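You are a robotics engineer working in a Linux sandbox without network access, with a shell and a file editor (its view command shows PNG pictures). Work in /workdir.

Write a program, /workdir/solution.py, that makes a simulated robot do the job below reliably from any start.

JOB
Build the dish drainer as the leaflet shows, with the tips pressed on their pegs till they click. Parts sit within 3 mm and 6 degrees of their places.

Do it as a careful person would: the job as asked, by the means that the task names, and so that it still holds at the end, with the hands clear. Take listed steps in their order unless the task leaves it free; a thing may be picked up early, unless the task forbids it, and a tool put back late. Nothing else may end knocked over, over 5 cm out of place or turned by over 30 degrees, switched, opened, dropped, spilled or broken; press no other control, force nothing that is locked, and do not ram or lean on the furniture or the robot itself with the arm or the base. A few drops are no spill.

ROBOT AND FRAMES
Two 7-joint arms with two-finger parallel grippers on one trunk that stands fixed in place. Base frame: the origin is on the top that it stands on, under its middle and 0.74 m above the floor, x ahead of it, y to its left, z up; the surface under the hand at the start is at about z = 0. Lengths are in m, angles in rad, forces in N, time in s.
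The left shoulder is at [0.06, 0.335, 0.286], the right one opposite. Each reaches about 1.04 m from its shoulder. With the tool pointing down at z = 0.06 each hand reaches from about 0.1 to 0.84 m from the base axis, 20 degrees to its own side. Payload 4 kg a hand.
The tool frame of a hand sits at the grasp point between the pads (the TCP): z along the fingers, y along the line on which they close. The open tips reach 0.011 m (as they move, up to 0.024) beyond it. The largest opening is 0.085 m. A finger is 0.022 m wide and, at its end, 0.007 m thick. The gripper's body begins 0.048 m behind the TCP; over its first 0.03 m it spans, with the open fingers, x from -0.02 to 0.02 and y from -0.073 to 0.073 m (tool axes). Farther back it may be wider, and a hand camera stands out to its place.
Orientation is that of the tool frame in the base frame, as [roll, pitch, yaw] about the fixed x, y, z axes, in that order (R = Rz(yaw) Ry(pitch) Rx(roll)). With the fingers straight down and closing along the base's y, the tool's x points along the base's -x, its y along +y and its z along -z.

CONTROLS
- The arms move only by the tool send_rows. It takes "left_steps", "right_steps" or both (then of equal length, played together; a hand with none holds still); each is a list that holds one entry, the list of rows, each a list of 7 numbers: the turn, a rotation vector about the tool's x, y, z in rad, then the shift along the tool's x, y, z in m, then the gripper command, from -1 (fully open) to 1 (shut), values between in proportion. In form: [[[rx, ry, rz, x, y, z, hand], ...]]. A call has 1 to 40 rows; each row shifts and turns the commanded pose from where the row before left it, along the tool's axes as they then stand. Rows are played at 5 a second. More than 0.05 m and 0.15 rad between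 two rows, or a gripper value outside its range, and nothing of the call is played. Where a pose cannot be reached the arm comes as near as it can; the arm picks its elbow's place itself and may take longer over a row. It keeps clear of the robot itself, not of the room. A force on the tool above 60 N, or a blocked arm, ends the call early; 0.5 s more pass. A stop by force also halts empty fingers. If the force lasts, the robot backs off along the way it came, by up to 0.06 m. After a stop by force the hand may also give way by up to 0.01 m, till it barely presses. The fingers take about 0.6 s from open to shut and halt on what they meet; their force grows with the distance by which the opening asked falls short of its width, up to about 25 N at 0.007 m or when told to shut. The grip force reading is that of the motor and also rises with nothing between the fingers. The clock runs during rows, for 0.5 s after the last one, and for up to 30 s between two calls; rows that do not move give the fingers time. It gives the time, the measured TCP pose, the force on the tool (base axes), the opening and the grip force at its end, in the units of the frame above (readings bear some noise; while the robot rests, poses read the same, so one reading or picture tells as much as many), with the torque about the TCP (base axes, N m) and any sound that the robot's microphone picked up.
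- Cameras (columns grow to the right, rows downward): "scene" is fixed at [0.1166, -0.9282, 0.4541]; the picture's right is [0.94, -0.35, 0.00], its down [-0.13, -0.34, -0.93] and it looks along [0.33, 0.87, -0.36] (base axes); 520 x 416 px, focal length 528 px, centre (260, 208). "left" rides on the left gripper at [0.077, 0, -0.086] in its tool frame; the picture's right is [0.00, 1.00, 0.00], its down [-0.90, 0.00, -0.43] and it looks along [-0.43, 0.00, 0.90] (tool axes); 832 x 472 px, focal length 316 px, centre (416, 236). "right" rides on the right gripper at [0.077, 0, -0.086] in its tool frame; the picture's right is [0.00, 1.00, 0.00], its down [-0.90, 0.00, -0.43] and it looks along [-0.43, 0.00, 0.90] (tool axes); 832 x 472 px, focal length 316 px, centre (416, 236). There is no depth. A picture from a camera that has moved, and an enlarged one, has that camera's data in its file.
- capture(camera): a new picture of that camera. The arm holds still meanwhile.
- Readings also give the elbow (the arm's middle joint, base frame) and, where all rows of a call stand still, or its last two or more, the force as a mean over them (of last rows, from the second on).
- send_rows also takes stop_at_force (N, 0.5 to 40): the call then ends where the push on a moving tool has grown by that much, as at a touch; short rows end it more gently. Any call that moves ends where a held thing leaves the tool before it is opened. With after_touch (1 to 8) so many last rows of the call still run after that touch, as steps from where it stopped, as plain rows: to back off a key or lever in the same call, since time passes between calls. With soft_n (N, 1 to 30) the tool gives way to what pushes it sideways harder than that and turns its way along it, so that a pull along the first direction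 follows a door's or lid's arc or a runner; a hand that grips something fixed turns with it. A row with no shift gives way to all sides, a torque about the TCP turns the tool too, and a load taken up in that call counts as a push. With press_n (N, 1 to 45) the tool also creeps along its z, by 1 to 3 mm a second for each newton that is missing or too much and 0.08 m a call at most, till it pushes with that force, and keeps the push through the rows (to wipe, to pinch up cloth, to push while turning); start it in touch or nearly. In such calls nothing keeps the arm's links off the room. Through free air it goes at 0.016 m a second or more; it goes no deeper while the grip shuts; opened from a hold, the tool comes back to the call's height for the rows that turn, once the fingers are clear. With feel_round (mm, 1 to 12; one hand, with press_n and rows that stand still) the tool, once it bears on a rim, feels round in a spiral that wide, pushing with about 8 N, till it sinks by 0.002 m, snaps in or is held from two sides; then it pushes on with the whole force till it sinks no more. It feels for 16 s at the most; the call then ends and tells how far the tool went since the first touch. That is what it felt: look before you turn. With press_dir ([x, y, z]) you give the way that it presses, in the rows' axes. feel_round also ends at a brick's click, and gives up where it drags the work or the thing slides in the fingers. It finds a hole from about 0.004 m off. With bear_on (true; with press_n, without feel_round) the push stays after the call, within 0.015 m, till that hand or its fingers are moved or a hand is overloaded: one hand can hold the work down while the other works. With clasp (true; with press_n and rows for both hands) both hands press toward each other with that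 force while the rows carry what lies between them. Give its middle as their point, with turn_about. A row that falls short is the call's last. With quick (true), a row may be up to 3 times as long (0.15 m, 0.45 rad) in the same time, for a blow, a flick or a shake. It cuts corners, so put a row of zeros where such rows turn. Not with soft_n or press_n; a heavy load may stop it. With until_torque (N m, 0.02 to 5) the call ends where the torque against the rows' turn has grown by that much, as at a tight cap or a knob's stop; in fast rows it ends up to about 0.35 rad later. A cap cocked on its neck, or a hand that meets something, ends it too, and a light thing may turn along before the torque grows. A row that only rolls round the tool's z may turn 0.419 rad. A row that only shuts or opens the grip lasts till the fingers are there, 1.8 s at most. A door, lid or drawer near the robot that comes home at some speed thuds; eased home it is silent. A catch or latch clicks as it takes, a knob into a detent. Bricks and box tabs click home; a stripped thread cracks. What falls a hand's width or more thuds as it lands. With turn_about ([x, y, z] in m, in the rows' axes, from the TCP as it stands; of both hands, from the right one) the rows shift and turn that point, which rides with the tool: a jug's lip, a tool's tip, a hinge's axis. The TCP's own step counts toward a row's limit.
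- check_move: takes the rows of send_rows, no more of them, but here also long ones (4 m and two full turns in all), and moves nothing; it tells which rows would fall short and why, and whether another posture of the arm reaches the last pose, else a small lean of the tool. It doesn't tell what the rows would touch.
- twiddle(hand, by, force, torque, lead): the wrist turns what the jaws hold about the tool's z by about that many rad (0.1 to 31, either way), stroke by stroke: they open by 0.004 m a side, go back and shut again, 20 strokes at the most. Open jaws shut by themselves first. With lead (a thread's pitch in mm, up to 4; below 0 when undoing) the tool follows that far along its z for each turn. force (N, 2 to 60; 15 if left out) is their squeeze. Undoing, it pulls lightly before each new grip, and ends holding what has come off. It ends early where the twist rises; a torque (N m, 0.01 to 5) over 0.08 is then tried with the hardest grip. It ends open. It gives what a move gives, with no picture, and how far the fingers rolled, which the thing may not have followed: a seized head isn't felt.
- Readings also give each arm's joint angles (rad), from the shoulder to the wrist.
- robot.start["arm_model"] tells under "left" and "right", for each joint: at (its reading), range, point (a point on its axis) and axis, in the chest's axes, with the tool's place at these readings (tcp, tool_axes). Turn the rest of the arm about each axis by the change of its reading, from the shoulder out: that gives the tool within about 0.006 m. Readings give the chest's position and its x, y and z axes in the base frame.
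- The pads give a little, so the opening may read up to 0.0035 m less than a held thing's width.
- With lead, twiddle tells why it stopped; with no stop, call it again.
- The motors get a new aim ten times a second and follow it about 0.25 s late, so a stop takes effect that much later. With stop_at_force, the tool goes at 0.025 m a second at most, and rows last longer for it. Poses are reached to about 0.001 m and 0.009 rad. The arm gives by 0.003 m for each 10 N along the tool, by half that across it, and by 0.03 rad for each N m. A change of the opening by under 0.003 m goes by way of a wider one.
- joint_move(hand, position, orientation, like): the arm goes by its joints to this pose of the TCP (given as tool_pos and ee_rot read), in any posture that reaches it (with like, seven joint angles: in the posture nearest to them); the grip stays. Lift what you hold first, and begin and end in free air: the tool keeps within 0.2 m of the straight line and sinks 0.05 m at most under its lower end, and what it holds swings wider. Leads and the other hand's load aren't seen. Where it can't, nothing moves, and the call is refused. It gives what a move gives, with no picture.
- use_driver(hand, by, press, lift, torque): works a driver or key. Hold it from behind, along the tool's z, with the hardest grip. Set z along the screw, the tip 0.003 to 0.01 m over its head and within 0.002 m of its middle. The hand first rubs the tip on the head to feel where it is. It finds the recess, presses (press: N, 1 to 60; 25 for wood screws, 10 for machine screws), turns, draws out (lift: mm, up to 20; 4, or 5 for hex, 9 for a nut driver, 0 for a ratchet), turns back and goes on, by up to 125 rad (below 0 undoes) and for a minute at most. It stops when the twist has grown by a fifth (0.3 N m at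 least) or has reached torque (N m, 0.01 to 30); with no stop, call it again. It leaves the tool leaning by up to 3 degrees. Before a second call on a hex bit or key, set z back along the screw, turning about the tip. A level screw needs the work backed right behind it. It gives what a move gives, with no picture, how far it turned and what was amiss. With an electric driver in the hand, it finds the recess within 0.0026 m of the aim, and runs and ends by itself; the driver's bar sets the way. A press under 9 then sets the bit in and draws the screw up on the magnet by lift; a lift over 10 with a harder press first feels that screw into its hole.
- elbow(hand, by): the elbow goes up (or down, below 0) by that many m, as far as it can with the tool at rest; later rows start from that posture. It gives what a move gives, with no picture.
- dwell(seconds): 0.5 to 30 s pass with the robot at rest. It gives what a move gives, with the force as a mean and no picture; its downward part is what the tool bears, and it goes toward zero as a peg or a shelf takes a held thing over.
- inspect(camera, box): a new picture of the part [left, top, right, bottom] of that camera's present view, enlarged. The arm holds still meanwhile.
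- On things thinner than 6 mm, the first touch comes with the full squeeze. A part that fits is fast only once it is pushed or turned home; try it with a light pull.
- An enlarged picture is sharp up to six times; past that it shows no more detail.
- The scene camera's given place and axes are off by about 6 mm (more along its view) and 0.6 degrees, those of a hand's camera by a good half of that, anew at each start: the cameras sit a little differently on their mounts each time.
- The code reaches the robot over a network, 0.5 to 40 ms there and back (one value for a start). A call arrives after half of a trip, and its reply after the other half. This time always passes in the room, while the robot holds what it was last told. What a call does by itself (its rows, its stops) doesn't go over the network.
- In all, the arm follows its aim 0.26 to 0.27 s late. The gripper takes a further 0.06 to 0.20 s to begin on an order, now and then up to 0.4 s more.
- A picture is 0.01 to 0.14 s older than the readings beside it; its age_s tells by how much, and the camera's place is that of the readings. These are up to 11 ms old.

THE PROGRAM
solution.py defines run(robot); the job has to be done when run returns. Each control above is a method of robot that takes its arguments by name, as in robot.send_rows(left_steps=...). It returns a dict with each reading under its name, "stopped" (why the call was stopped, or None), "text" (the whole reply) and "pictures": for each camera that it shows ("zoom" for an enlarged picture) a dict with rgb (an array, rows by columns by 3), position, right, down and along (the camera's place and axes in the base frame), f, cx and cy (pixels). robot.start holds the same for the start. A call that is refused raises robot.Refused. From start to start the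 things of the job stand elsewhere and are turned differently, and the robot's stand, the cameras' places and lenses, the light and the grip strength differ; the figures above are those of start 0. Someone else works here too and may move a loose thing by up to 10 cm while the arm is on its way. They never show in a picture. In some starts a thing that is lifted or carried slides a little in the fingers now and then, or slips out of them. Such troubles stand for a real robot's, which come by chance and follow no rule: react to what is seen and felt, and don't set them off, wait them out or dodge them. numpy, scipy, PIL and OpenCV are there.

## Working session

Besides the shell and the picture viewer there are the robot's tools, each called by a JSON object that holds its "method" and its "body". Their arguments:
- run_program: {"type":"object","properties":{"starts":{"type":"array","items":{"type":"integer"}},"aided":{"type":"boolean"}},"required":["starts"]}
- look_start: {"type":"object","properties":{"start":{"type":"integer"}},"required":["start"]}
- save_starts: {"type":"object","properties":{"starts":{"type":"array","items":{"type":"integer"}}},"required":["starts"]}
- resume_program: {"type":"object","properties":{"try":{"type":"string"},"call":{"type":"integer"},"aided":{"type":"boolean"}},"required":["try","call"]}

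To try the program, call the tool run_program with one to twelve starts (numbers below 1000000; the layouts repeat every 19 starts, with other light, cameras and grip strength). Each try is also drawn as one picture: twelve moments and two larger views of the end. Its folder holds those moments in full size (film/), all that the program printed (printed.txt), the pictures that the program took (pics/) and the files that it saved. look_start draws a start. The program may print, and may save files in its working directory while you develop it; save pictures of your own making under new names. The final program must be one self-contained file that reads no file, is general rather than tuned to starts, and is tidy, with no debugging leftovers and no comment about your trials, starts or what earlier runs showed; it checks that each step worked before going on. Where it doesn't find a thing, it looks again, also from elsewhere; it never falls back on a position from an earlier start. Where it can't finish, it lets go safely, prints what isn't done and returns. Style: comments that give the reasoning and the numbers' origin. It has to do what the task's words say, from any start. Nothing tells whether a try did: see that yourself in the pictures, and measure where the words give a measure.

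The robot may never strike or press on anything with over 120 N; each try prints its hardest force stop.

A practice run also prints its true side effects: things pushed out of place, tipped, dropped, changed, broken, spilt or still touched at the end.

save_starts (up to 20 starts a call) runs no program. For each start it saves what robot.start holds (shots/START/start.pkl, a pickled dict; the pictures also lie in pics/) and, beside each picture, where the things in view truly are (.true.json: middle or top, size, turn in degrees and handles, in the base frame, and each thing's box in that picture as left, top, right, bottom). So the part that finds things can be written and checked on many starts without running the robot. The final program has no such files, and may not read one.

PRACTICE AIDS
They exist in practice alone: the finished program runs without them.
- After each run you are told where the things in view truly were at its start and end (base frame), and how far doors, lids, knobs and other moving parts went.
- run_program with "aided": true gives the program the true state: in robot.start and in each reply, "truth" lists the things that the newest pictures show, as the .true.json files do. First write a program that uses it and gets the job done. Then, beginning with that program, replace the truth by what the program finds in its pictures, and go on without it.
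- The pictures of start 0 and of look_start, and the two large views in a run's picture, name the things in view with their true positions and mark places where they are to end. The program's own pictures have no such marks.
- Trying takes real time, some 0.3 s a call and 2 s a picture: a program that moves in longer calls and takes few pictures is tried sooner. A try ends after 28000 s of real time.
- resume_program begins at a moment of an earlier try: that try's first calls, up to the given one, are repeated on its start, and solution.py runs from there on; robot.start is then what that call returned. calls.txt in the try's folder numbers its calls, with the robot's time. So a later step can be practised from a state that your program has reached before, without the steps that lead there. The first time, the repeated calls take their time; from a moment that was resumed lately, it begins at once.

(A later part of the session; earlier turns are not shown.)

```bash
cd /workdir; ls; ls dev dev/src tmp | head -120; wc -l dev/src/*; cat dev/src/a_shapes.py
```

```text
__pycache__
dev
pics
runs
shots
solution.py
start0
tmp
dev:
base0.py
build.sh
ck.sh
eng.py
geo_hoop.py
geo_parts.py
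geo_tray.py
geo_tray2.py
hooks.py
mont.py
pl.sh
src
tray0.pkl
tray1.pkl
ut.py

dev/src:
a_shapes.py
b_vision.py
c_find.py
d_motion.py
e_plan.py
f_job.py

tmp:
a.png
a.txt
b.png
b.txt
col.png
exp1.py
exp2.py
exp3.py
exp4.py
found19.pkl
found20.pkl
found21.pkl
found22.pkl
found23.pkl
found24.pkl
found25.pkl
found26.pkl
found27.pkl
found28.pkl
found29.pkl
found30.pkl
found31.pkl
found32.pkl
leaf.png
o.png
parts.png
run_a.py
scenes0.png
scenes1.png
sets.py
setup.py
src_v1
src_v2
surv.png
t1.py
t10.py
t11.py
t12.py
t2.py
t3.py
t4.py
t5.py
t6.py
t7.py
t8.py
t9.py
  293 dev/src/a_shapes.py
  286 dev/src/b_vision.py
  327 dev/src/c_find.py
  209 dev/src/d_motion.py
  136 dev/src/e_plan.py
  515 dev/src/f_job.py
 1766 total
"""Builds the dish drainer in the order of its leaflet: rails, hoops, pegs, tips, cup, dividers.

Every thing has a model made of convex solids. Its pose is found by laying the model's outline
on the edges in the hand cameras' pictures. The fits leave under 1 mm of play while a camera sits
some millimetres off its stated place, so each camera is first calibrated on the tray. Each part
is then looked at before it is gripped, measured in the fingers just above its seat, lowered with
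a force stop, and looked at again once it is let go.
"""
import functools
import itertools

import cv2
import numpy as np
from scipy.ndimage import gaussian_filter1d, label, maximum_filter
from scipy.spatial import ConvexHull, KDTree
from scipy.spatial.transform import Rotation

MM = 0.001
DEG = np.pi / 180
UP = np.array([0.0, 0.0, 1.0])


class Trouble(Exception):
    """A step did not work; the text says what was seen or felt."""


# ---------------------------------------------------------------------------------------------
# Poses: 4 x 4 matrices, in metres
# ---------------------------------------------------------------------------------------------

def shift(x=0.0, y=0.0, z=0.0):
    pose = np.eye(4)
    pose[:3, 3] = x, y, z
    return pose


def turn(x=0.0, y=0.0, z=0.0):
    """The pose that turns by this rotation vector."""
    pose = np.eye(4)
    pose[:3, :3] = Rotation.from_rotvec([x, y, z]).as_matrix()
    return pose


def inverse(pose):
    result = np.eye(4)
    result[:3, :3] = pose[:3, :3].T
    result[:3, 3] = -pose[:3, :3].T @ pose[:3, 3]
    return result


def apply(pose, points):
    return np.asarray(points) @ pose[:3, :3].T + pose[:3, 3]


def step_of(pose):
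    """Shift and rotation vector of a pose, as six numbers."""
    return np.r_[pose[:3, 3], Rotation.from_matrix(pose[:3, :3]).as_rotvec()]


def pose_of(step):
    return shift(*step[:3]) @ turn(*step[3:6])


def heading(pose):
    return np.arctan2(pose[1, 0], pose[0, 0])


def lean(pose):
    """Angle between the pose's z and the vertical."""
    return np.arccos(np.clip(pose[2, 2], -1, 1))


def distance(a, b):
    return np.linalg.norm(a[:3, 3] - b[:3, 3])


def about(frame, change):
    """A change that is given in the axes of `frame`."""
    return frame @ change @ inverse(frame)


def wrap(angle):
    return (angle + np.pi) % (2 * np.pi) - np.pi


HAND_DOWN = turn(y=np.pi)


# ---------------------------------------------------------------------------------------------
# Shapes. All sizes are in mm, measured in enlarged pictures from calibrated hand cameras.
# ---------------------------------------------------------------------------------------------

class Solid:
    """A convex piece of a thing. `look` names its colour; None is for a piece that is only in
    the way. A "hole" is a flat dark spot that faces along the thing's z, or down if at z = 0."""

    def __init__(self, points_mm, look=None):
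        self.points = np.asarray(points_mm, float) * MM
        self.look = look
        self.stuff = look and look.split()[0]
        self.centre = (self.points.min(0) + self.points.max(0)) / 2
        self.radius = np.linalg.norm(self.points - self.centre, axis=1).max()

    def planes(self):
        return np.unique(ConvexHull(self.points).equations.round(7), axis=0)

    def surface(self):
        """Points all over the faces: 3 mm apart, and further on large pieces."""
        spacing = max(3 * MM, self.radius / 30)
        points = []
        for a, b, c in self.points[ConvexHull(self.points).simplices]:
            count = int(max(np.linalg.norm(side) for side in (b - a, c - a, c - b)) / spacing) + 1
            u, v = np.mgrid[:count + 1, :count + 1].reshape(2, -1, 1) / count
            points.append((a + u * (b - a) + v * (c - a))[(u + v).ravel() <= 1])
        points = np.vstack(points)
        return points[np.unique((points / spacing).round(), axis=0, return_index=True)[1]]


def moved(shape, pose):
    return [Solid(apply(pose, solid.points) / MM, solid.look) for solid in shape]


def lathe(profile, x=0.0, y=0.0, sides=32):
    """Corners of a round piece; `profile` lists (radius, z)."""
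    angles = np.arange(sides) * 2 * np.pi / sides
    return np.array([[x + r * np.cos(a), y + r * np.sin(a), z] for r, z in profile for a in angles])


def block(half_x, half_y, heights, x=0.0, y=0.0, rounding=0.0):
    """Corners of a box whose upright edges may be rounded."""
    rim = []
    for quarter, (sx, sy) in enumerate([(1, 1), (-1, 1), (-1, -1), (1, -1)]):
        for a in np.linspace(0, np.pi / 2, 5 if rounding else 1) + quarter * np.pi / 2:
            rim.append([x + sx * (half_x - rounding) + rounding * np.cos(a),
                        y + sy * (half_y - rounding) + rounding * np.sin(a)])
    return np.array([[px, py, z] for z in heights for px, py in rim])


def rod(start, end, radius, sides=16):
    """Corners of a cylinder between two points (x, z) of the plane y = 0."""
    (x0, z0), (x1, z1) = start, end
    across = np.array([z0 - z1, 0, x1 - x0]) / np.hypot(x1 - x0, z1 - z0)
    angles = np.arange(sides) * 2 * np.pi / sides
    ring = radius * (np.outer(np.cos(angles), [0, 1, 0]) + np.outer(np.sin(angles), across))
    return np.vstack([ring + [x0, 0, z0], ring + [x1, 0, z1]])


# The tray's x runs from its hoop end to its cup end, as in the leaflet's view from above.
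FLOOR = 8.5
RAIL_X, RAIL_Y, PIN_SPAN = -58, 50, 95
HOOP_PITCH = 36
HOOP_HEIGHT = {"low hoop": 70, "tall hoop": 105}
SOCKET_X, SOCKET_Y = 76, 62
CUP_X = 135
SLOT_Y = 21.3


def tray_shape():
    solids = [Solid(block(175, 100, (FLOOR - 0.5, FLOOR), rounding=14))]
    for s, t in itertools.product((-1, 1), repeat=2):
        pin = lathe([(4, FLOOR), (4, 26), (2, 29)], RAIL_X + s * PIN_SPAN, t * RAIL_Y, 20)
        solids.append(Solid(pin, "white"))
        solids.append(Solid(block(1.45, 11.9, (FLOOR, 20), CUP_X + s * 27.5, t * 40), "white"))
    for s in (-1, 1):
        solids.append(Solid(block(11.9, 1.45, (FLOOR, 20), CUP_X, s * 67.5), "white"))
        solids.append(Solid(block(161, 1.5, (0, 15.2), y=s * 98.4)))
        solids.append(Solid(block(1.5, 86, (0, 15.2), x=s * 173.4)))
    for s in (-1, 0, 1):
        solids.append(Solid(lathe([(13.1, FLOOR), (13.1, 29.7)], SOCKET_X, s * SOCKET_Y), "white"))
    return solids


def rail_shape():
    holes = [(3.85, k * HOOP_PITCH) for k in range(-2, 3)] + [(4.65, s * PIN_SPAN) for s in (-1, 1)]
    return ([Solid(block(107, 10.9, (0, 22)), "wood")]
            + [Solid(lathe([(r, 22)], x, sides=24), "hole") for r, x in holes])


def hoop_shape(height, look):
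    """6 mm wire with round-ended legs 100 mm apart, bends of 14 mm radius and a sleeve on top."""
    solids = [Solid(rod((-33, height), (33, height), 6.1, 24), look)]
    for s in (-1, 1):
        bend = [(s * (36 + 14 * np.cos(a)), height - 14 + 14 * np.sin(a))
                for a in np.linspace(0, np.pi / 2, 4)]
        solids.append(Solid(lathe([(1.2, 0.2), (2.4, 1.2), (3, 3), (3, 40)], s * 50, sides=16),
                            "steel end"))
        line = [(s * 50, 39)] + bend[:-1] + [(s * 32, height)]
        solids += [Solid(rod(a, b, 3), "steel") for a, b in zip(line, line[1:])]
    return solids


def cup_shape():
    """A floor and four walls, 3 mm thick."""
    corners = np.vstack([block(65, 25, (0, 79.5), rounding=6), block(62, 22, (0, 79.5))])
    walls = [corners[s * corners[:, axis] >= inner] for axis, inner in enumerate((62, 22))
             for s in (-1, 1)]
    return ([Solid(wall, "cup") for wall in walls + [block(65, 25, (0, 3), rounding=6)]]
            + [Solid(block(62, 22, (79.5,), rounding=3), "hole")])


def leaflet_shape():
    """The card leans back along x and makes a wedge with its prop. Its white edge can be faint,
    so the dark picture of the drainer from above helps to know it."""
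    slope = np.array([185, 0, 263]) / np.hypot(185, 263)
    card = [[x, y, z] for x, z in ((0, 2), (185, 265), (188, 263), (3, 0)) for y in (-212, 212)]
    picture = [up * slope + [0, y, 2] for up in (11, 75) for y in (-42, -162)]
    return [Solid(card, "cup"), Solid(picture, "hole"), Solid(card + [[193, -212, 0], [193, 212, 0]])]


SHAPES = {
    "tray": tray_shape(),
    # The rounded rim is no help in measuring the tray, but it is in finding it.
    "tray and rim": tray_shape() + [Solid(block(175, 100, (0, FLOOR), rounding=14), "dark")],
    "rail": rail_shape(),
    "low hoop": hoop_shape(HOOP_HEIGHT["low hoop"], "sleeve"),
    "tall hoop": hoop_shape(HOOP_HEIGHT["tall hoop"], "teal"),
    "peg": [Solid(lathe([(8, 0), (8, 36), (6, 40)]), "wood"),
            Solid(lathe([(6, 30), (6, 97), (4.2, 100)]), "wood")],
    "tip": [Solid(lathe([(10.45, 0), (10.45, 15.3), (8, 20)], sides=40), "teal"),
            Solid(lathe([(6.5, 0)]), "hole")],
    "cup": cup_shape(),
    "divider": [Solid(block(21, 46, (-1.8, 1.8), y=46, rounding=4)[:, [0, 2, 1]], "teal")],
    "hoop holder": [Solid(block(68, 105, (0, 8)), "brown"), Solid(block(60, 92, (8, 30)))],
    "peg holder": [Solid(block(28, 110, (0, 8)), "brown"), Solid(block(14, 102, (8, 30)))],
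    "leaflet": leaflet_shape(),
    # Left of the hoop holder stand someone else's bottles and a tap, up to 0.2 m high.
    "neighbour": [Solid(block(120, 300, (0, 220), x=-640))],
}
ROUND_KINDS = ("peg", "tip")
# What each holder brings, on its floor of 8 mm. It is much easier to know with its parts in it.
SLOTS = {holder: [(kind, shift(0, (k - 2) * pitch * MM, 8 * MM)) for k, kind in enumerate(kinds)]
         for holder, pitch, kinds in (("hoop holder", 42, ["low hoop"] * 2 + ["tall hoop"] * 3),
                                      ("peg holder", 45, ["peg"] * 3 + ["divider"] * 2))}
SHAPES.update({"full " + holder: sum((moved(SHAPES[kind], pose) for kind, pose in slots),
                                     SHAPES[holder]) for holder, slots in SLOTS.items()})


def finger_reach(opening):
    """How far the fingertips stand out past the TCP: they swing on links of 57 mm."""
    return (np.sqrt(57 ** 2 - (opening / MM / 2 - 5) ** 2) - 35.3) * MM


@functools.lru_cache(maxsize=None)
def finger_shape(opening_mm):
    """The two fingers with their links, and the palm, in the tool frame."""
    inner, end = opening_mm / 2, finger_reach(opening_mm * MM) / MM
    elbow = -66 - 0.28 * opening_mm
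    outlines = [(11, [(inner, end), (inner + 7, end), (inner + 13, end - 7),
                      (inner + 13, end - 38), (inner, end - 38)]),
                (19.5, [(inner, end - 40), (inner + 13, end - 38), (20, -82), (6, -82)]),
                (14, [(inner + 10, end - 40), (inner + 30, end - 44), (68, elbow + 4),
                      (60, elbow - 6), (inner + 10, end - 54)])]
    solids = [Solid([[x, s * y, z] for x in (-half, half) for y, z in outline])
              for half, outline in outlines for s in (-1, 1)]
    palm = [[x, s * y, z] for s in (-1, 1) for w, y, z in ((16, 22, -50), (20, 42, -85))
            for x in (-w, w)]
    return solids + [Solid(palm)]


# The rest of the hand: its body, the camera, the box opposite, the wrist's housing and the wrist.
HAND_SHAPE = [Solid(lathe([(40, -85), (40, -150)], sides=12)),
              Solid(block(22, 17, (-84, -118), x=78)),
              Solid(block(13, 17, (-82, -120), x=-43)),
              Solid(block(25, 46, (-142, -167), x=56)),
              Solid(lathe([(42, -150), (48, -340)], sides=12))]

# The feet of the two arms and the camera post between them, in the base frame.
ROBOT_SHAPE = [Solid(lathe([(50, 0), (50, 340)], x, y, 12))
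               for x, y in ((60, 335), (0, 0), (60, -335))]


class Thing:
    """Something on the table, with its pose as last seen."""

    def __init__(self, kind, pose, shape=None):
        self.kind = kind
        self.pose = pose
        self.shape = shape or SHAPES[kind]

    def corners(self):
        return apply(self.pose, np.vstack([solid.points for solid in self.shape]))

    def surface(self):
        return apply(self.pose, np.vstack([solid.surface for solid in self.shape
                                           if solid.look != "hole"]))

    def middle(self):
        corners = self.corners()
        return (corners.min(0) + corners.max(0)) / 2
```

```bash
cd /workdir; cat dev/src/b_vision.py
```

```text
# ---------------------------------------------------------------------------------------------
# Seeing
# ---------------------------------------------------------------------------------------------

# For each look, the mixes of red, green and blue that drop where one leaves such a thing. A drop
# in such a mix keeps its place under any colour cast. Between the fingers teal goes nearly black.
# Steel mirrors what is round it, so either way counts; a leg's end is only clear over its hole.
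BRIGHT, DARK, WARM = np.array([(0.5, 0.4, 0.1), (-0.5, -0.5, 0.0), (1.0, 0.2, -0.8)])
EDGE_MIXES = {"white": [BRIGHT], "hole": [DARK], "dark": [DARK], "wood": [(0.8, 0.2, -1.0)],
              "teal": [(-1.0, 0.7, 0.3), 0.3 * DARK], "cup": [WARM, 0.4 * BRIGHT],
              "brown": [(0.3, -0.4, -0.6)], "sleeve": [BRIGHT, (1.5, 0, -1.5)],
              "steel": [BRIGHT, DARK], "steel end": [BRIGHT]}
WEAK_EDGE = 3.0  # grey levels a pixel; the cameras' grain stays below this after smoothing


class Lens:
    """How a hand camera differs from its stated place and focal length."""

    def __init__(self):
        self.offset = np.eye(4)
        self.scale = 1.0


class View:
    """A picture from a hand camera, with the pose that the hand had."""

    def __init__(self, picture, lens, tool, opening):
        self.rgb = picture["rgb"].astype(np.float32)
        self.size = np.array(self.rgb.shape[1::-1])
        self.stated = stated_camera(picture)
        self.stated_focal = picture["f"]
        self.centre = np.array([picture["cx"], picture["cy"]]) - 0.5
        self.lens = lens
        self.tool = tool
        self.fingers = Thing("fingers", tool, finger_shape(round(opening / MM)))

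    @property
    def camera(self):
        return self.stated @ self.lens.offset

    @property
    def focal(self):
        return self.stated_focal * self.lens.scale

    def project(self, points):
        """Pixels of points in the base frame. What is behind the camera lands far outside."""
        local = apply(inverse(self.camera), points)
        return local[..., :2] / np.maximum(local[..., 2:], 5 * MM) * self.focal + self.centre

    def shows(self, pixels, border=3):
        return ((pixels >= border) & (pixels <= self.size - 1 - border)).all(-1)

    def pixel_size(self, point):
        """The width in m that one pixel covers at this point."""
        return max(apply(inverse(self.camera), point)[2], 0.03) / self.focal

    def colours(self, pixels):
        pixels = pixels.astype(np.float32)
        return cv2.remap(self.rgb, pixels[..., 0], pixels[..., 1], cv2.INTER_LINEAR,
                         borderMode=cv2.BORDER_REPLICATE)


def stated_camera(picture):
    left, _, right = np.linalg.svd(np.array([picture[k] for k in ("right", "down", "along")]).T)
    pose = shift(*picture["position"])
    pose[:3, :3] = left @ right
    return pose


class Shadow:
    """The convex patch that one solid covers in a view."""

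    def __init__(self, view, solid, pose):
        self.solid, self.pose = solid, pose
        points = apply(pose, solid.points)
        pixels = view.project(points)
        order = cv2.convexHull(pixels.astype(np.float32), returnPoints=False).ravel()
        self.points, self.pixels = points[order], pixels[order]
        sides = np.roll(self.pixels, -1, 0) - self.pixels
        self.lengths = np.maximum(np.hypot(*sides.T), 1e-6)
        self.normals = np.c_[sides[:, 1], -sides[:, 0]] / self.lengths[:, None]
        self.low, self.high = self.pixels.min(0), self.pixels.max(0)

    def rim(self, spacing):
        """Points round the patch's rim, `spacing` pixels apart, and their outward normals."""
        ends = np.r_[0, np.cumsum(self.lengths)]
        along = np.arange(spacing / 2, ends[-1], spacing)
        side = np.searchsorted(ends, along, "right") - 1
        part = ((along - ends[side]) / self.lengths[side])[:, None]
        points = self.points[side] * (1 - part) + np.roll(self.points, -1, 0)[side] * part
        return points, self.normals[side]

    def covers(self, pixels, margin):
        offsets = (self.pixels * self.normals).sum(1)
        return (pixels @ self.normals.T - offsets).max(1) < margin

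    def in_front_of(self, eye, points):
        """Whether the rays from the eye enter this solid before they reach their points."""
        to_solid = inverse(self.pose)
        eye, points = apply(to_solid, eye), apply(to_solid, points)
        planes = self.solid.planes
        height = planes[:, :3] @ eye + planes[:, 3]
        facing = height > 0
        lengths = np.linalg.norm(points - eye, axis=1)
        rays = (points - eye) / lengths[:, None]
        entry = (height[facing] / np.maximum(-rays @ planes[facing, :3].T, 1e-9)).max(1, initial=0)
        # A ray that only grazes the solid passes it at its far end at the latest.
        return np.minimum(entry, (rays @ (self.solid.points - eye).T).max(1)) < lengths - 0.7 * MM


def shadows(view, things):
    return [Shadow(view, solid, thing.pose) for thing in things for solid in thing.shape]


def cover_of(view, thing, others):
    """The shadows of the fingers and of other things that come near this thing in a view."""
    pixels = view.project(thing.corners())
    margin = 0.015 / view.pixel_size(thing.middle())
    low, high = pixels.min(0) - margin, pixels.max(0) + margin
    near = []
    for other in others + [view.fingers]:
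        pixels = view.project(other.corners())
        if other is not thing and (pixels.max(0) > low).all() and (pixels.min(0) < high).all():
            near += [s for s in shadows(view, [other]) if (s.high > low).all() and (s.low < high).all()]
    return near


def outline(view, thing, cover, spacing):
    """The edges of a thing that should show in a view, by look: {look: (points, normals)}.
    `cover` holds the shadows of what else is there."""
    eye = view.camera[:3, 3]
    own = shadows(view, [thing])
    blockers = [s for s in own + cover if s.solid.look != "hole"]
    found = {}
    for shadow in own:
        look = shadow.solid.look
        if look is None or (shadow.high < 0).any() or (shadow.low > view.size).any():
            continue
        facing = thing.pose[:3, 2] * (1 if shadow.solid.centre[2] else -1)
        if look == "hole" and (eye - shadow.points[0]) @ facing < 0.02:
            continue
        points, normals = shadow.rim(spacing)
        pixels = view.project(points)
        seen = view.shows(pixels)
        for other in blockers:
            if other is shadow or (other.low > shadow.high + 3).any() \
                    or (other.high < shadow.low - 3).any():
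                continue
            if other.solid.stuff == shadow.solid.stuff:  # no edge shows within one colour
                seen &= ~other.covers(pixels + 1.5 * normals, 0.5)
            elif not (look == "hole" and other in own):
                near = seen & other.covers(pixels, 2.5)
                if near.any():
                    seen[near] = ~other.in_front_of(eye, points[near])
        if seen.any():
            found.setdefault(look, []).append((points[seen], normals[seen]))
    return {look: tuple(np.vstack(part) for part in zip(*pieces)) for look, pieces in found.items()}


def find_edges(view, look, pixels, normals, reach):
    """Offset along each normal of the best edge within `reach` pixels, and its strength."""
    steps = np.arange(-reach - 2, reach + 2.01, 0.5)
    lines = pixels[:, None] + normals[:, None] * steps[:, None]
    sideways = normals[:, None, ::-1] * [-1, 1]
    profile = sum(view.colours(lines + k * sideways) for k in (-1, 0, 1)) / 3
    slope = 2 * gaussian_filter1d(profile, 1.4, axis=1, order=1)
    slope = (-slope @ np.transpose(EDGE_MIXES[look])).max(2)
    peaks = np.zeros_like(slope)
    inner = slope[:, 1:-1]
    peaks[:, 1:-1] = np.where((inner >= slope[:, :-2]) & (inner > slope[:, 2:]), inner, 0)
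    # The root keeps a strong edge further off from outvoting a fair one close by.
    best = (np.sqrt(np.maximum(peaks, 0)) * np.exp(-0.5 * (steps / reach) ** 2)).argmax(1)
    best, rows = best.clip(1, len(steps) - 2), np.arange(len(pixels))
    before, at, after = slope[rows, best - 1], slope[rows, best], slope[rows, best + 1]
    between = ((before - after) / np.minimum(before - 2 * at + after, -1e-6)).clip(-1, 1)
    return steps[best] + 0.25 * between, peaks[rows, best]


def measure(view, thing, cover, reach):
    """Compares a thing's outline with the picture. Gives the outline's points; for each, how far
    (m, across the view) it should move, and along which direction in space; and whether an edge
    was found there at all."""
    size = view.pixel_size(thing.middle())
    camera = view.camera
    parts = [(np.zeros((0, 3)), np.zeros(0), np.zeros((0, 3)), np.zeros(0, bool))]
    spacing = np.clip(1.2 * MM / size, 2, 6)
    for look, (points, normals) in outline(view, thing, cover, spacing).items():
        pixels = view.project(points)
        offset, strength = find_edges(view, look, pixels, normals, max(2.0, reach / size))
        depth = apply(inverse(camera), points)[:, 2]
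        slant = ((pixels - view.centre) * normals).sum(1) / view.focal
        parts.append((points, offset * depth / view.focal,
                      np.c_[normals, -slant] @ camera[:3, :3].T, strength > WEAK_EDGE))
    return [np.concatenate(column) for column in zip(*parts)]


def robust_step(slopes, wanted, noise, reach, drift, spread):
    """Least squares in which edges count little that stray by a good part of `reach`. `drift` is
    how far the unknowns are from what was believed before, `spread` how far they may well be."""
    step = np.zeros(len(spread))
    for _ in range(8):
        misfit = wanted - slopes @ step
        scale = np.maximum(noise, 1.5 * np.median(np.abs(misfit)))
        tolerance = np.maximum(scale, 0.4 * reach)
        # Neighbouring edge points share their errors; some eight of them count as one.
        weight = 1 / (1 + (misfit / tolerance) ** 2) ** 2 / scale ** 2 / 8
        normal = slopes.T @ (slopes * weight[:, None]) + np.diag(spread ** -2.0)
        step = np.linalg.solve(normal, slopes.T @ (weight * wanted) - drift / spread ** 2)
    return step


def motion_slopes(frame, points, directions):
    """How a small shift and turn in `frame` moves the points along their directions."""
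    local, along = apply(inverse(frame), points), directions @ frame[:3, :3]
    return np.c_[along, np.cross(local, along)]


def spread_of(x=0.0, y=0.0, z=0.0, roll=0.0, pitch=0.0, yaw=0.0):
    """Expected doubt about a pose, given in mm and degrees; what is left out is taken as known."""
    return np.maximum(np.r_[np.array([x, y, z]) * MM, np.array([roll, pitch, yaw]) * DEG], 1e-7)


def fit(thing, views, others, spread, reach=4 * MM, frame=None):
    """Moves a copy of the thing till its outline lies on the edges in the views. `spread` is in
    the axes of `frame` (the thing's own if left out). Gives the pose, the share of the outline
    that has an edge on it, and the outline's visible length in m."""
    frame = thing.pose if frame is None else frame
    in_frame = inverse(frame) @ thing.pose
    trial = Thing(thing.kind, thing.pose, thing.shape)
    covers = [cover_of(view, thing, others) for view in views]
    sizes = [view.pixel_size(thing.middle()) for view in views]
    moved = np.eye(4)
    for share in (1, 1, 0.6, 0.35, 0.2, 0.1, 0.1):
        results = [measure(view, trial, cover, reach * share) for view, cover in zip(views, covers)]
        pixel = np.concatenate([np.full(len(r[0]), size) for r, size in zip(results, sizes)])
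        points, wanted, directions, found = [np.concatenate(c) for c in zip(*results)]
        if found.sum() < 8:
            return thing.pose, 0.0, 0.0
        slopes = motion_slopes(frame @ moved, points, directions)
        noise = np.maximum(0.6 * pixel[found], 0.12 * MM)
        step = robust_step(slopes[found], wanted[found], noise, reach * share, step_of(moved),
                           spread)
        moved = moved @ pose_of(step)
        trial.pose = frame @ moved @ in_frame
    on_edge = found & (np.abs(wanted - slopes @ step) < np.maximum(pixel, 0.4 * MM))
    length = np.clip(1.2 * MM, 2 * pixel, 6 * pixel)
    return trial.pose, (on_edge @ length) / length.sum(), length.sum()


def best_fit(kind, poses, views, others, spread, pivot):
    """Fits from several poses and keeps the fit with the most outline on edges. The first pose is
    the likeliest, so another must be clearly better. `spread` is in the axes of `pivot`, which
    rides on the thing."""
    results = [fit(Thing(kind, pose), views, others, spread, frame=pose @ pivot) for pose in poses]
    worth = np.array([(share - 0.4) * length for _, share, length in results])
    worth[0] += 0.04 * results[0][2]
    return results[worth.argmax()]


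def calibrate(lens, tray, views, others):
    """Finds the camera's true mount and focal length, and the tray's pose, as those with which
    the tray fits all views at once. Gives the share of the outline that then lies on edges."""
    # The mount is off by about 4 mm (more along the view) and 0.4 degrees, the lens by 0.5 %.
    spread = np.r_[spread_of(20, 20, 0.5, yaw=5), spread_of(5, 5, 8, 0.6, 0.6, 0.6), 0.008]
    first = tray.pose
    for reach in np.array([8, 8, 5, 3, 2, 1, 0.7, 0.7]) * MM:
        rows = []
        for view in views:
            cover = cover_of(view, tray, others)
            points, wanted, directions, found = measure(view, tray, cover, reach)
            camera = view.camera
            across = (apply(inverse(camera), points) * (directions @ camera[:3, :3]))[:, :2].sum(1)
            slopes = np.c_[motion_slopes(tray.pose, points, directions),
                           -motion_slopes(camera, points, directions), across]
            rows.append((slopes, wanted, found, np.full(len(found), view.pixel_size(tray.middle()))))
        slopes, wanted, found, pixel = [np.concatenate(column) for column in zip(*rows)]
        if found.sum() < 100:
            return 0.0
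        drift = np.r_[step_of(inverse(first) @ tray.pose), step_of(lens.offset), lens.scale - 1]
        step = robust_step(slopes[found], wanted[found], 0.5 * pixel[found], reach, drift, spread)
        tray.pose = tray.pose @ pose_of(step[:6])
        lens.offset = lens.offset @ pose_of(step[6:12])
        lens.scale *= 1 + step[12]
    return np.mean(found & (np.abs(wanted - slopes @ step) < np.maximum(pixel, 0.4 * MM)))
```

```bash
cd /workdir; cat dev/src/c_find.py
```

```text
# ---------------------------------------------------------------------------------------------
# Finding things that rest on a level face, by trying their outlines everywhere
# ---------------------------------------------------------------------------------------------

BEARINGS, SLANTS, SLANT_STEP = 16, 6, 12 * DEG  # the directions from which outlines are kept
EDGE_WAYS = 16
# Ratios of colours don't change with light and shade. For each look, the mix of the logarithms of
# red, green and blue that drops by about 1 where one leaves it. Bare wire is too faint to search.
LIGHTER, DARKER = (0.6, 0.6, 0.3), (-0.4, -0.4, -0.2)
LOG_MIXES = {"teal": [(-1.4, 1.4, 0)], "wood": [(0.2, 2.0, -2.0)], "white": [LIGHTER],
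             "brown": [(2.4, -2.4, 0), DARKER], "cup": [(6, 0, -6), LIGHTER], "hole": [DARKER],
             "sleeve": [LIGHTER, (4, 0, -4)], "dark": [(-0.6, -0.6, -0.6)]}
LOOKS = list(LOG_MIXES)
# The ranges of log(red / green) and log(green / blue) that a look has under any of the casts.
PALE = ((-0.15, 0.22), (-0.12, 0.3))
HUES = {"teal": ((-9, -0.27), (-0.2, 9)), "wood": ((-0.05, 0.36), (0.27, 9)),
        "brown": ((0.05, 9), (-9, 9)), "white": PALE, "sleeve": PALE, "cup": PALE}
UNSEEN = 255
SURE, LIKELY = 0.65, 0.42  # clarities: chance finds stay under the one, true ones over the other


def has_hue(look, logarithms):
    ratios = -np.diff(logarithms, axis=-1)
    low, high = np.transpose(HUES.get(look, ((-9, 9), (-9, 9))))
    return ((ratios > low) & (ratios < high)).all(-1)


def logarithms_of(view):
    """The 15 grey levels that are added keep the grain of dark spots from counting."""
    return np.log(cv2.GaussianBlur(view.rgb, (0, 0), 0.9) + 15)


def resting(kind, pose):
    """The thing, turned as in `pose`, resting on z = 0 with its middle over the origin."""
    thing = Thing(kind, pose, [solid for solid in SHAPES[kind] if solid.look])
    return shift(*-thing.middle()[:2], -thing.corners()[:, 2].min()) @ pose


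@functools.lru_cache(maxsize=None)
def outlines_of(kind, roll, pitch):
    """A resting thing's pose and its outline from every direction: its points, their outward
    normals and their looks, each indexed by direction and point."""
    thing = Thing(kind, resting(kind, turn(roll * DEG, pitch * DEG)),
                  [solid for solid in SHAPES[kind] if solid.look])
    middle = thing.middle()
    focal = 60 / np.linalg.norm(thing.corners() - middle, axis=1).max()
    count = 80 if kind.startswith("full") else 40
    table = []
    for slant, bearing in itertools.product(range(SLANTS), range(BEARINGS)):
        eye = (shift(*middle) @ turn(z=2 * np.pi * bearing / BEARINGS) @ turn(y=slant * SLANT_STEP)
               @ shift(z=0.6) @ HAND_DOWN)
        picture = dict(zip(("right", "down", "along", "position"), eye[:3].T),
                       rgb=np.zeros((200, 200, 3)), f=0.6 * focal, cx=100, cy=100)
        found = outline(View(picture, Lens(), eye, 0), thing, [], 2)
        rows = np.vstack([np.c_[points, normals @ eye[:3, :2].T, [LOOKS.index(look)] * len(points)]
                          for look, (points, normals) in found.items() if look in LOOKS])
        table.append(rows[np.linspace(0, len(rows) - 1, count).astype(int)])
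    table = np.array(table, np.float32)
    return thing.pose, table[..., :3], table[..., 3:6], table[..., 6].astype(int)


def painted(view, patches, values, border):
    """A picture in which each shadow, widened by `border` pixels, has its value; the greater
    value wins."""
    picture = np.zeros(view.rgb.shape[:2], np.float32)
    for value, shadow in sorted(zip(values, patches), key=lambda entry: entry[0]):
        cv2.fillConvexPoly(picture, shadow.pixels.clip(-2e4, 2e4).astype(np.int32), float(value))
    return cv2.dilate(picture, np.ones((2 * border + 1,) * 2, np.uint8))


def edge_maps(view, looks, slack, cover):
    """For each look and each way that an edge can face: how clear (0 to 100) such an edge is
    within `slack` pixels, at half the picture's size. What `cover` hides is UNSEEN."""
    width, height = view.size // 2
    halved = np.s_[:2 * height:2, :2 * width:2]
    maps = np.zeros((len(LOOKS), EDGE_WAYS, height, width), np.uint8)
    patch = np.ones((2 * slack + 1, 2 * slack + 1), np.uint8)
    logarithms = logarithms_of(view)
    for look, mix in [(look, mix) for look in looks for mix in LOG_MIXES[LOOKS[look]]]:
        level = logarithms @ np.float32(mix)
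        slope, way = cv2.cartToPolar(*[cv2.Sobel(level, -1, *axis, scale=-1 / 8)
                                       for axis in ((1, 0), (0, 1))])
        clear = (100 * np.clip((slope - 0.05) / 0.12, 0, 1)).astype(np.uint8)
        clear *= cv2.dilate(np.uint8(has_hue(LOOKS[look], logarithms)), np.ones((3, 3), np.uint8))
        way = (way * (EDGE_WAYS / (2 * np.pi))).astype(np.uint8) % EDGE_WAYS
        for k in range(EDGE_WAYS):
            facing = (way == k) | (way == (k - 1) % EDGE_WAYS)
            maps[look, k] = np.maximum(maps[look, k], cv2.dilate(clear * facing, patch)[halved])
    hidden = painted(view, shadows(view, cover + [view.fingers]), itertools.repeat(1), 2)[halved]
    hidden[[0, -1]] = hidden[:, [0, -1]] = 1
    maps[looks] |= np.uint8(hidden * UNSEEN)
    return maps


def likely_poses(kind, views, cover, area, floor=0.0, tipped=(0, 0)):
    """Tries a thing, tipped by these degrees about its x and y, at all places and turns in an
    area (two corners). Yields the poses at which its outline finds most edges, the best first."""
    rest, points, normals, looks = outlines_of(kind, *tipped)
    radius = np.hypot(points[..., 0], points[..., 1]).max()
    step = 4 * MM + radius / 30
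    count = 1 if kind in ROUND_KINDS else int(np.ceil(2 * radius / step))
    symmetric = kind in ("rail", "cup", "tip") and not any(tipped)
    yaws = np.arange(count if symmetric else 2 * count) * np.pi / count
    grid = np.mgrid[area[0][0]:area[1][0]:step, area[0][1]:area[1][1]:step]
    places = np.c_[grid.reshape(2, -1).T, np.full(grid[0].size, floor)]
    middles = places + points[..., 2].mean() * UP
    clear, seen = np.zeros((2, len(yaws), len(places)), np.float32)
    for view in views:
        inside = np.flatnonzero(view.shows(view.project(middles), -40))
        if not len(inside):
            continue
        camera = view.camera
        slack = round(0.8 * step / view.pixel_size(middles[inside].mean(0)))
        maps = edge_maps(view, np.unique(looks), max(slack, 2), cover)
        rays = camera[:3, 3] - middles[inside]
        slants = np.arctan2(np.hypot(rays[:, 0], rays[:, 1]), rays[:, 2]) / SLANT_STEP
        slants = slants.round().clip(0, SLANTS - 1).astype(int)
        origins = apply(inverse(camera), places[inside]).astype(np.float32)
        for k, yaw in enumerate(yaws):
            bearings = (np.arctan2(rays[:, 1], rays[:, 0]) - yaw) * BEARINGS / (2 * np.pi)
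            which = slants * BEARINGS + bearings.round().astype(int) % BEARINGS
            to_camera = (turn(z=-yaw) @ camera)[:3, :3].astype(np.float32)
            facing = normals @ to_camera
            ways = np.arctan2(facing[..., 1], facing[..., 0]) * EDGE_WAYS / (2 * np.pi)
            x, y, z = [(points @ to_camera[:, axis])[which] + origins[:, axis, None]
                       for axis in range(3)]
            scale = np.float32(view.focal / 2) / np.maximum(z, 0.01)
            column, row = [np.int32((along * scale + np.float32(centre / 2 + 0.5)).clip(0, size - 1))
                           for along, centre, size in zip((x, y), view.centre, view.size // 2)]
            layer = np.int32(looks * EDGE_WAYS + ways.round().astype(int) % EDGE_WAYS)
            values = maps.ravel()[(layer[which] * maps.shape[2] + row) * maps.shape[3] + column]
            unseen = (values == UNSEEN).sum(1)
            clear[k, inside] += values.sum(1) - UNSEEN * unseen
            seen[k, inside] += looks.shape[1] - unseen
    # Half an outline's worth of doubt keeps a pose that is nearly all hidden from winning.
    scores = (clear / 100 / (seen + looks.shape[1] / 2)).reshape(len(yaws), *grid[0].shape)
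    peaks = np.flatnonzero(scores == maximum_filter(scores, (3, 5, 5), mode="wrap"))
    for peak in peaks[np.argsort(-scores.ravel()[peaks])]:
        k, place = divmod(peak, len(places))
        yield shift(*places[place]) @ turn(z=yaws[k]) @ rest


def clarity(thing, views, others):
    """How well the colours drop across the thing's outline: 1 at best, 0 by chance. What is
    hidden of the outline counts a little against it."""
    total, seen, whole = 0.0, 10, 0
    for view in views:
        gap = max(1.7, 0.7 * MM / view.pixel_size(thing.middle()))
        whole += sum(len(points) for look, (points, _) in outline(view, thing, [], gap).items()
                     if look in LOG_MIXES)
        cover = cover_of(view, thing, others)
        for look, (points, normals) in outline(view, thing, cover, gap).items():
            if look in LOG_MIXES:
                sides = view.project(points)[:, None] + normals[:, None] * [[-gap], [gap]]
                inside, outside = np.log(view.colours(sides) + 15).swapaxes(0, 1)
                drop = ((inside - outside) @ np.transpose(LOG_MIXES[look])).max(1)
                drop = np.clip(drop / 0.4, -1, has_hue(look, inside))
                # The short ends of a long thing are all that tells where it is along its length.
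                rarity = (normals @ np.linalg.inv(normals.T @ normals / len(normals)
                                                  + 0.1 * np.eye(2)) * normals).sum(1)
                total += drop @ rarity / rarity.mean()
                seen += len(drop)
    return total / max(seen, 0.6 * whole)


def open_views(thing, views):
    """The three nearest views in which the fingers don't hide the thing's middle."""
    middle = thing.middle()[None]
    free = [view for view in views if view.shows(view.project(middle), 10)[0] and not any(
        shadow.covers(view.project(middle), 0)[0] for shadow in shadows(view, [view.fingers]))]
    return sorted(free, key=lambda view: np.linalg.norm(view.camera[:3, 3] - middle))[:3]


def refit(thing, views, others, doubt_mm):
    """Fits a thing that rests as it is believed to, and gives its clarity then. Hoops and
    dividers may lean a little in their slots."""
    views = open_views(thing, views) or views
    sway = 3 if thing.kind.endswith(("hoop", "divider")) and lean(thing.pose) < 0.2 else 0
    spin = 0 if thing.kind in ROUND_KINDS and abs(thing.pose[2, 2]) > 0.9 else doubt_mm
    foot = shift(*thing.middle()[:2], thing.corners()[:, 2].min()) @ turn(z=heading(thing.pose))
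    thing.pose = fit(thing, views, others, spread_of(doubt_mm, doubt_mm, 0.3, sway, 0, spin),
                     doubt_mm * MM, foot)[0]
    return clarity(thing, views, others)


def overlaps(thing, others):
    """Whether a tenth of the thing's core would be inside the table or other things."""
    points = apply(thing.pose, np.vstack([0.6 * solid.surface + 0.4 * solid.centre
                                          for solid in thing.shape if solid.look != "hole"]))
    inside = points[:, 2] < -MM
    for other in others:
        local = apply(inverse(other.pose), points)
        for solid in other.shape:
            if solid.look != "hole" and (np.abs(local - solid.centre) < solid.radius).all(1).any():
                inside |= (local @ solid.planes[:, :3].T + solid.planes[:, 3]).max(1) < 0
    return inside.mean() > 0.1


def find_upright(kind, count, views, others, area, least=LIKELY):
    """Up to `count` things of a kind on the table, besides the others that are known."""
    found = []
    for pose in itertools.islice(likely_poses(kind, views, others, area), 2 * count + 3):
        thing = Thing(kind, pose)
        if not overlaps(thing, [other for value, other in found if value > SURE]):
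            found.append((refit(thing, views, others, 7), thing))
    chosen = []
    for value, thing in sorted(found, key=lambda entry: -entry[0]):
        if not overlaps(thing, others + chosen): thing.value = value  # LOG
        if len(chosen) < count and value > least and not overlaps(thing, others + chosen):
            chosen.append(thing)
    note('  found', kind, *['(%d %d %d | %d %d %d) %.2f' % (*pp(t.pose), t.value) for _, t in sorted(found, key=lambda entry: -entry[0]) if hasattr(t, 'value')][:count + 1])  # LOG
    return chosen


def area_round(point, margin):
    return point[:2] - margin, point[:2] + margin


# ---------------------------------------------------------------------------------------------
# Finding a part that may lie any way: where the views agree on its colour
# ---------------------------------------------------------------------------------------------

VOXEL = 3 * MM
# The coloured body of each part: its look, its thickness in mm, and a frame in its middle with
# the z along its length.
BODIES = {"rail": ("wood", 22, shift(z=11 * MM) @ turn(y=np.pi / 2)),
          "low hoop": ("sleeve", 12, shift(z=70 * MM) @ turn(y=np.pi / 2)),
          "tall hoop": ("teal", 12, shift(z=105 * MM) @ turn(y=np.pi / 2)),
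          "peg": ("wood", 12, shift(z=46 * MM)), "tip": ("teal", 20, shift(z=10 * MM)),
          "divider": ("teal", 0, shift(z=46 * MM)), "cup": ("cup", 50, shift(z=40 * MM))}


def disc(width):
    return cv2.getStructuringElement(cv2.MORPH_ELLIPSE, (int(width) | 1,) * 2)


def colour_votes(view, kind, known, pixel):
    """For each pixel: whether it shows the part's colour where no known thing does, and the
    height over which the part can't be on that ray."""
    look, thickness, _ = BODIES[kind]
    logarithms = logarithms_of(view)
    coloured = has_hue(look, logarithms)
    if look == "sleeve":  # the table is pale too, but a sleeve stands out as lighter and warmer
        level = logarithms @ np.float32([3, 0, -2])
        coloured &= cv2.morphologyEx(level, cv2.MORPH_TOPHAT, disc(0.03 / pixel)) > 0.17
    patches = [s for s in shadows(view, known + [view.fingers]) if s.solid.look != "hole"]
    alike = [s for s in patches if HUES.get(s.solid.look) == HUES[look]]
    alike += shadows(view, [thing for thing in known if thing.kind in ("leaflet", "robot")])
    explained = painted(view, alike, itertools.repeat(1), round(2.5 * MM / pixel)) > 0
    fresh = cv2.morphologyEx(np.uint8(coloured & ~explained), cv2.MORPH_OPEN,
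                             disc(0.4 * thickness * MM / pixel))
    tops = painted(view, patches, [apply(s.pose, s.solid.points)[:, 2].max() for s in patches], 1)
    tops[(cv2.dilate(np.uint8(coloured), disc(3 * MM / pixel + 1)) > 0) | explained] = 1
    return fresh, tops


def blobs(kind, views, known, area):
    """Clouds of the places that two views show in the part's colour and that no view sees
    through, the best supported first: (points, weights)."""
    xs, ys = [np.arange(low, high, VOXEL) for low, high in zip(*area)]
    heights = np.arange(VOXEL / 2, 0.15, VOXEL)
    votes, vetoes = np.zeros((2, len(heights), len(ys), len(xs)), np.uint8)
    for view in views:
        pixel = (view.camera[2, 3] - 0.03) / view.focal
        fresh, tops = colour_votes(view, kind, known, pixel)
        optics = np.c_[view.focal * np.eye(3, 2), np.r_[view.centre, 1]]
        for k, height in enumerate(heights):
            plane = [[VOXEL, 0, xs[0]], [0, VOXEL, ys[0]], [0, 0, height], [0, 0, 1]]
            warp = functools.partial(
                cv2.warpPerspective, M=optics @ inverse(view.camera)[:3] @ plane,
                dsize=(len(xs), len(ys)), flags=cv2.INTER_NEAREST | cv2.WARP_INVERSE_MAP)
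            votes[k] += warp(fresh)
            vetoes[k] += warp(tops, borderValue=1) < height
    labels, _ = label(votes >= 2 + 2 * vetoes, np.ones((3, 3, 3)))
    z, y, x = np.nonzero(labels)
    points, weights = np.c_[xs[x], ys[y], heights[z]], votes[z, y, x] ** 2.0
    labels = labels[z, y, x]
    support = np.bincount(labels, weights)
    return [(points[labels == k], weights[labels == k]) for k in np.argsort(-support)[:4]
            if support[k] > 60]


def poses_in_blob(kind, points, weights):
    """The poses of a part that put its body along a blob."""
    middle = np.average(points, 0, weights)
    if kind == "tip":
        turns = [np.eye(4), HAND_DOWN] + [turn(z=k * np.pi / 4) @ turn(y=np.pi / 2) for k in range(8)]
    else:
        axis = np.linalg.eigh(np.cov(points.T, aweights=weights))[1][:, -1]
        along = turn(z=np.arctan2(axis[1], axis[0])) @ turn(y=np.arccos(axis[2]))
        if kind == "peg":
            turns = [along, along @ HAND_DOWN]
        else:  # a hoop's legs may point any way round its sleeve; the others are alike half round
            spins = np.arange(0, 360 if kind.endswith("hoop") else 180, 15) * DEG
            turns = [along @ turn(z=spin) for spin in spins]
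    return [shift(*middle) @ pose @ inverse(BODIES[kind][2]) for pose in turns]


def guesses(kind, views, known, area):
    """Where a missing part may be, the likeliest place first: for each, a list of poses. The cup
    is too much like the table for blobs, but it always comes to rest on one of its flat faces."""
    if kind != "cup":
        return [poses_in_blob(kind, *blob) for blob in blobs(kind, views, known, area)]
    tall = [thing for thing in known if thing.kind != "tray"]
    things = [Thing(kind, pose) for tipped in ((0, 0), (90, 0), (180, 0), (0, 90))
              for floor in (0, 0.02)
              for pose in itertools.islice(likely_poses(kind, views, tall, area, floor, tipped), 2)]
    things.sort(key=lambda thing: -refit(thing, views, known, 7))
    return [[other.pose for other in things if np.linalg.norm(other.middle() - thing.middle()) < 0.05]
            for thing in things[:4]]


def settle_on(kind, poses, views, known):
    """Fits a part freely from these poses. Gives how well the best fit shows (0 to 1), and it."""
    body = BODIES[kind][2]
    spread = spread_of(4, 4, 8, 12, 12, 0 if kind in ROUND_KINDS else 10)
    solid = [thing for thing in known if not thing.kind.endswith("holder")]
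    poses = [pose for pose in poses if Thing(kind, pose).corners()[:, 2].min() > -0.025] or poses
    for _ in range(2):
        pose, share, _ = best_fit(kind, poses, views, known, spread, body)
        # A blob's middle is off where a part of it is hidden.
        poses = [pose @ about(body, shift(z=along * MM)) for along in (0, -8, 8, -18, 18)]
    thing = Thing(kind, pose)
    note('    settle', kind, pp(pose), share, clarity(thing, views, known), 'low', thing.corners()[:, 2].min() * 1000, overlaps(thing, solid), [v.number for v in views])  # LOG
    value = 0 if overlaps(thing, solid) else (share + clarity(thing, views, known)) / 2
    thing.pose = shift(z=max(-thing.corners()[:, 2].min(), 0)) @ pose
    return value, thing
```

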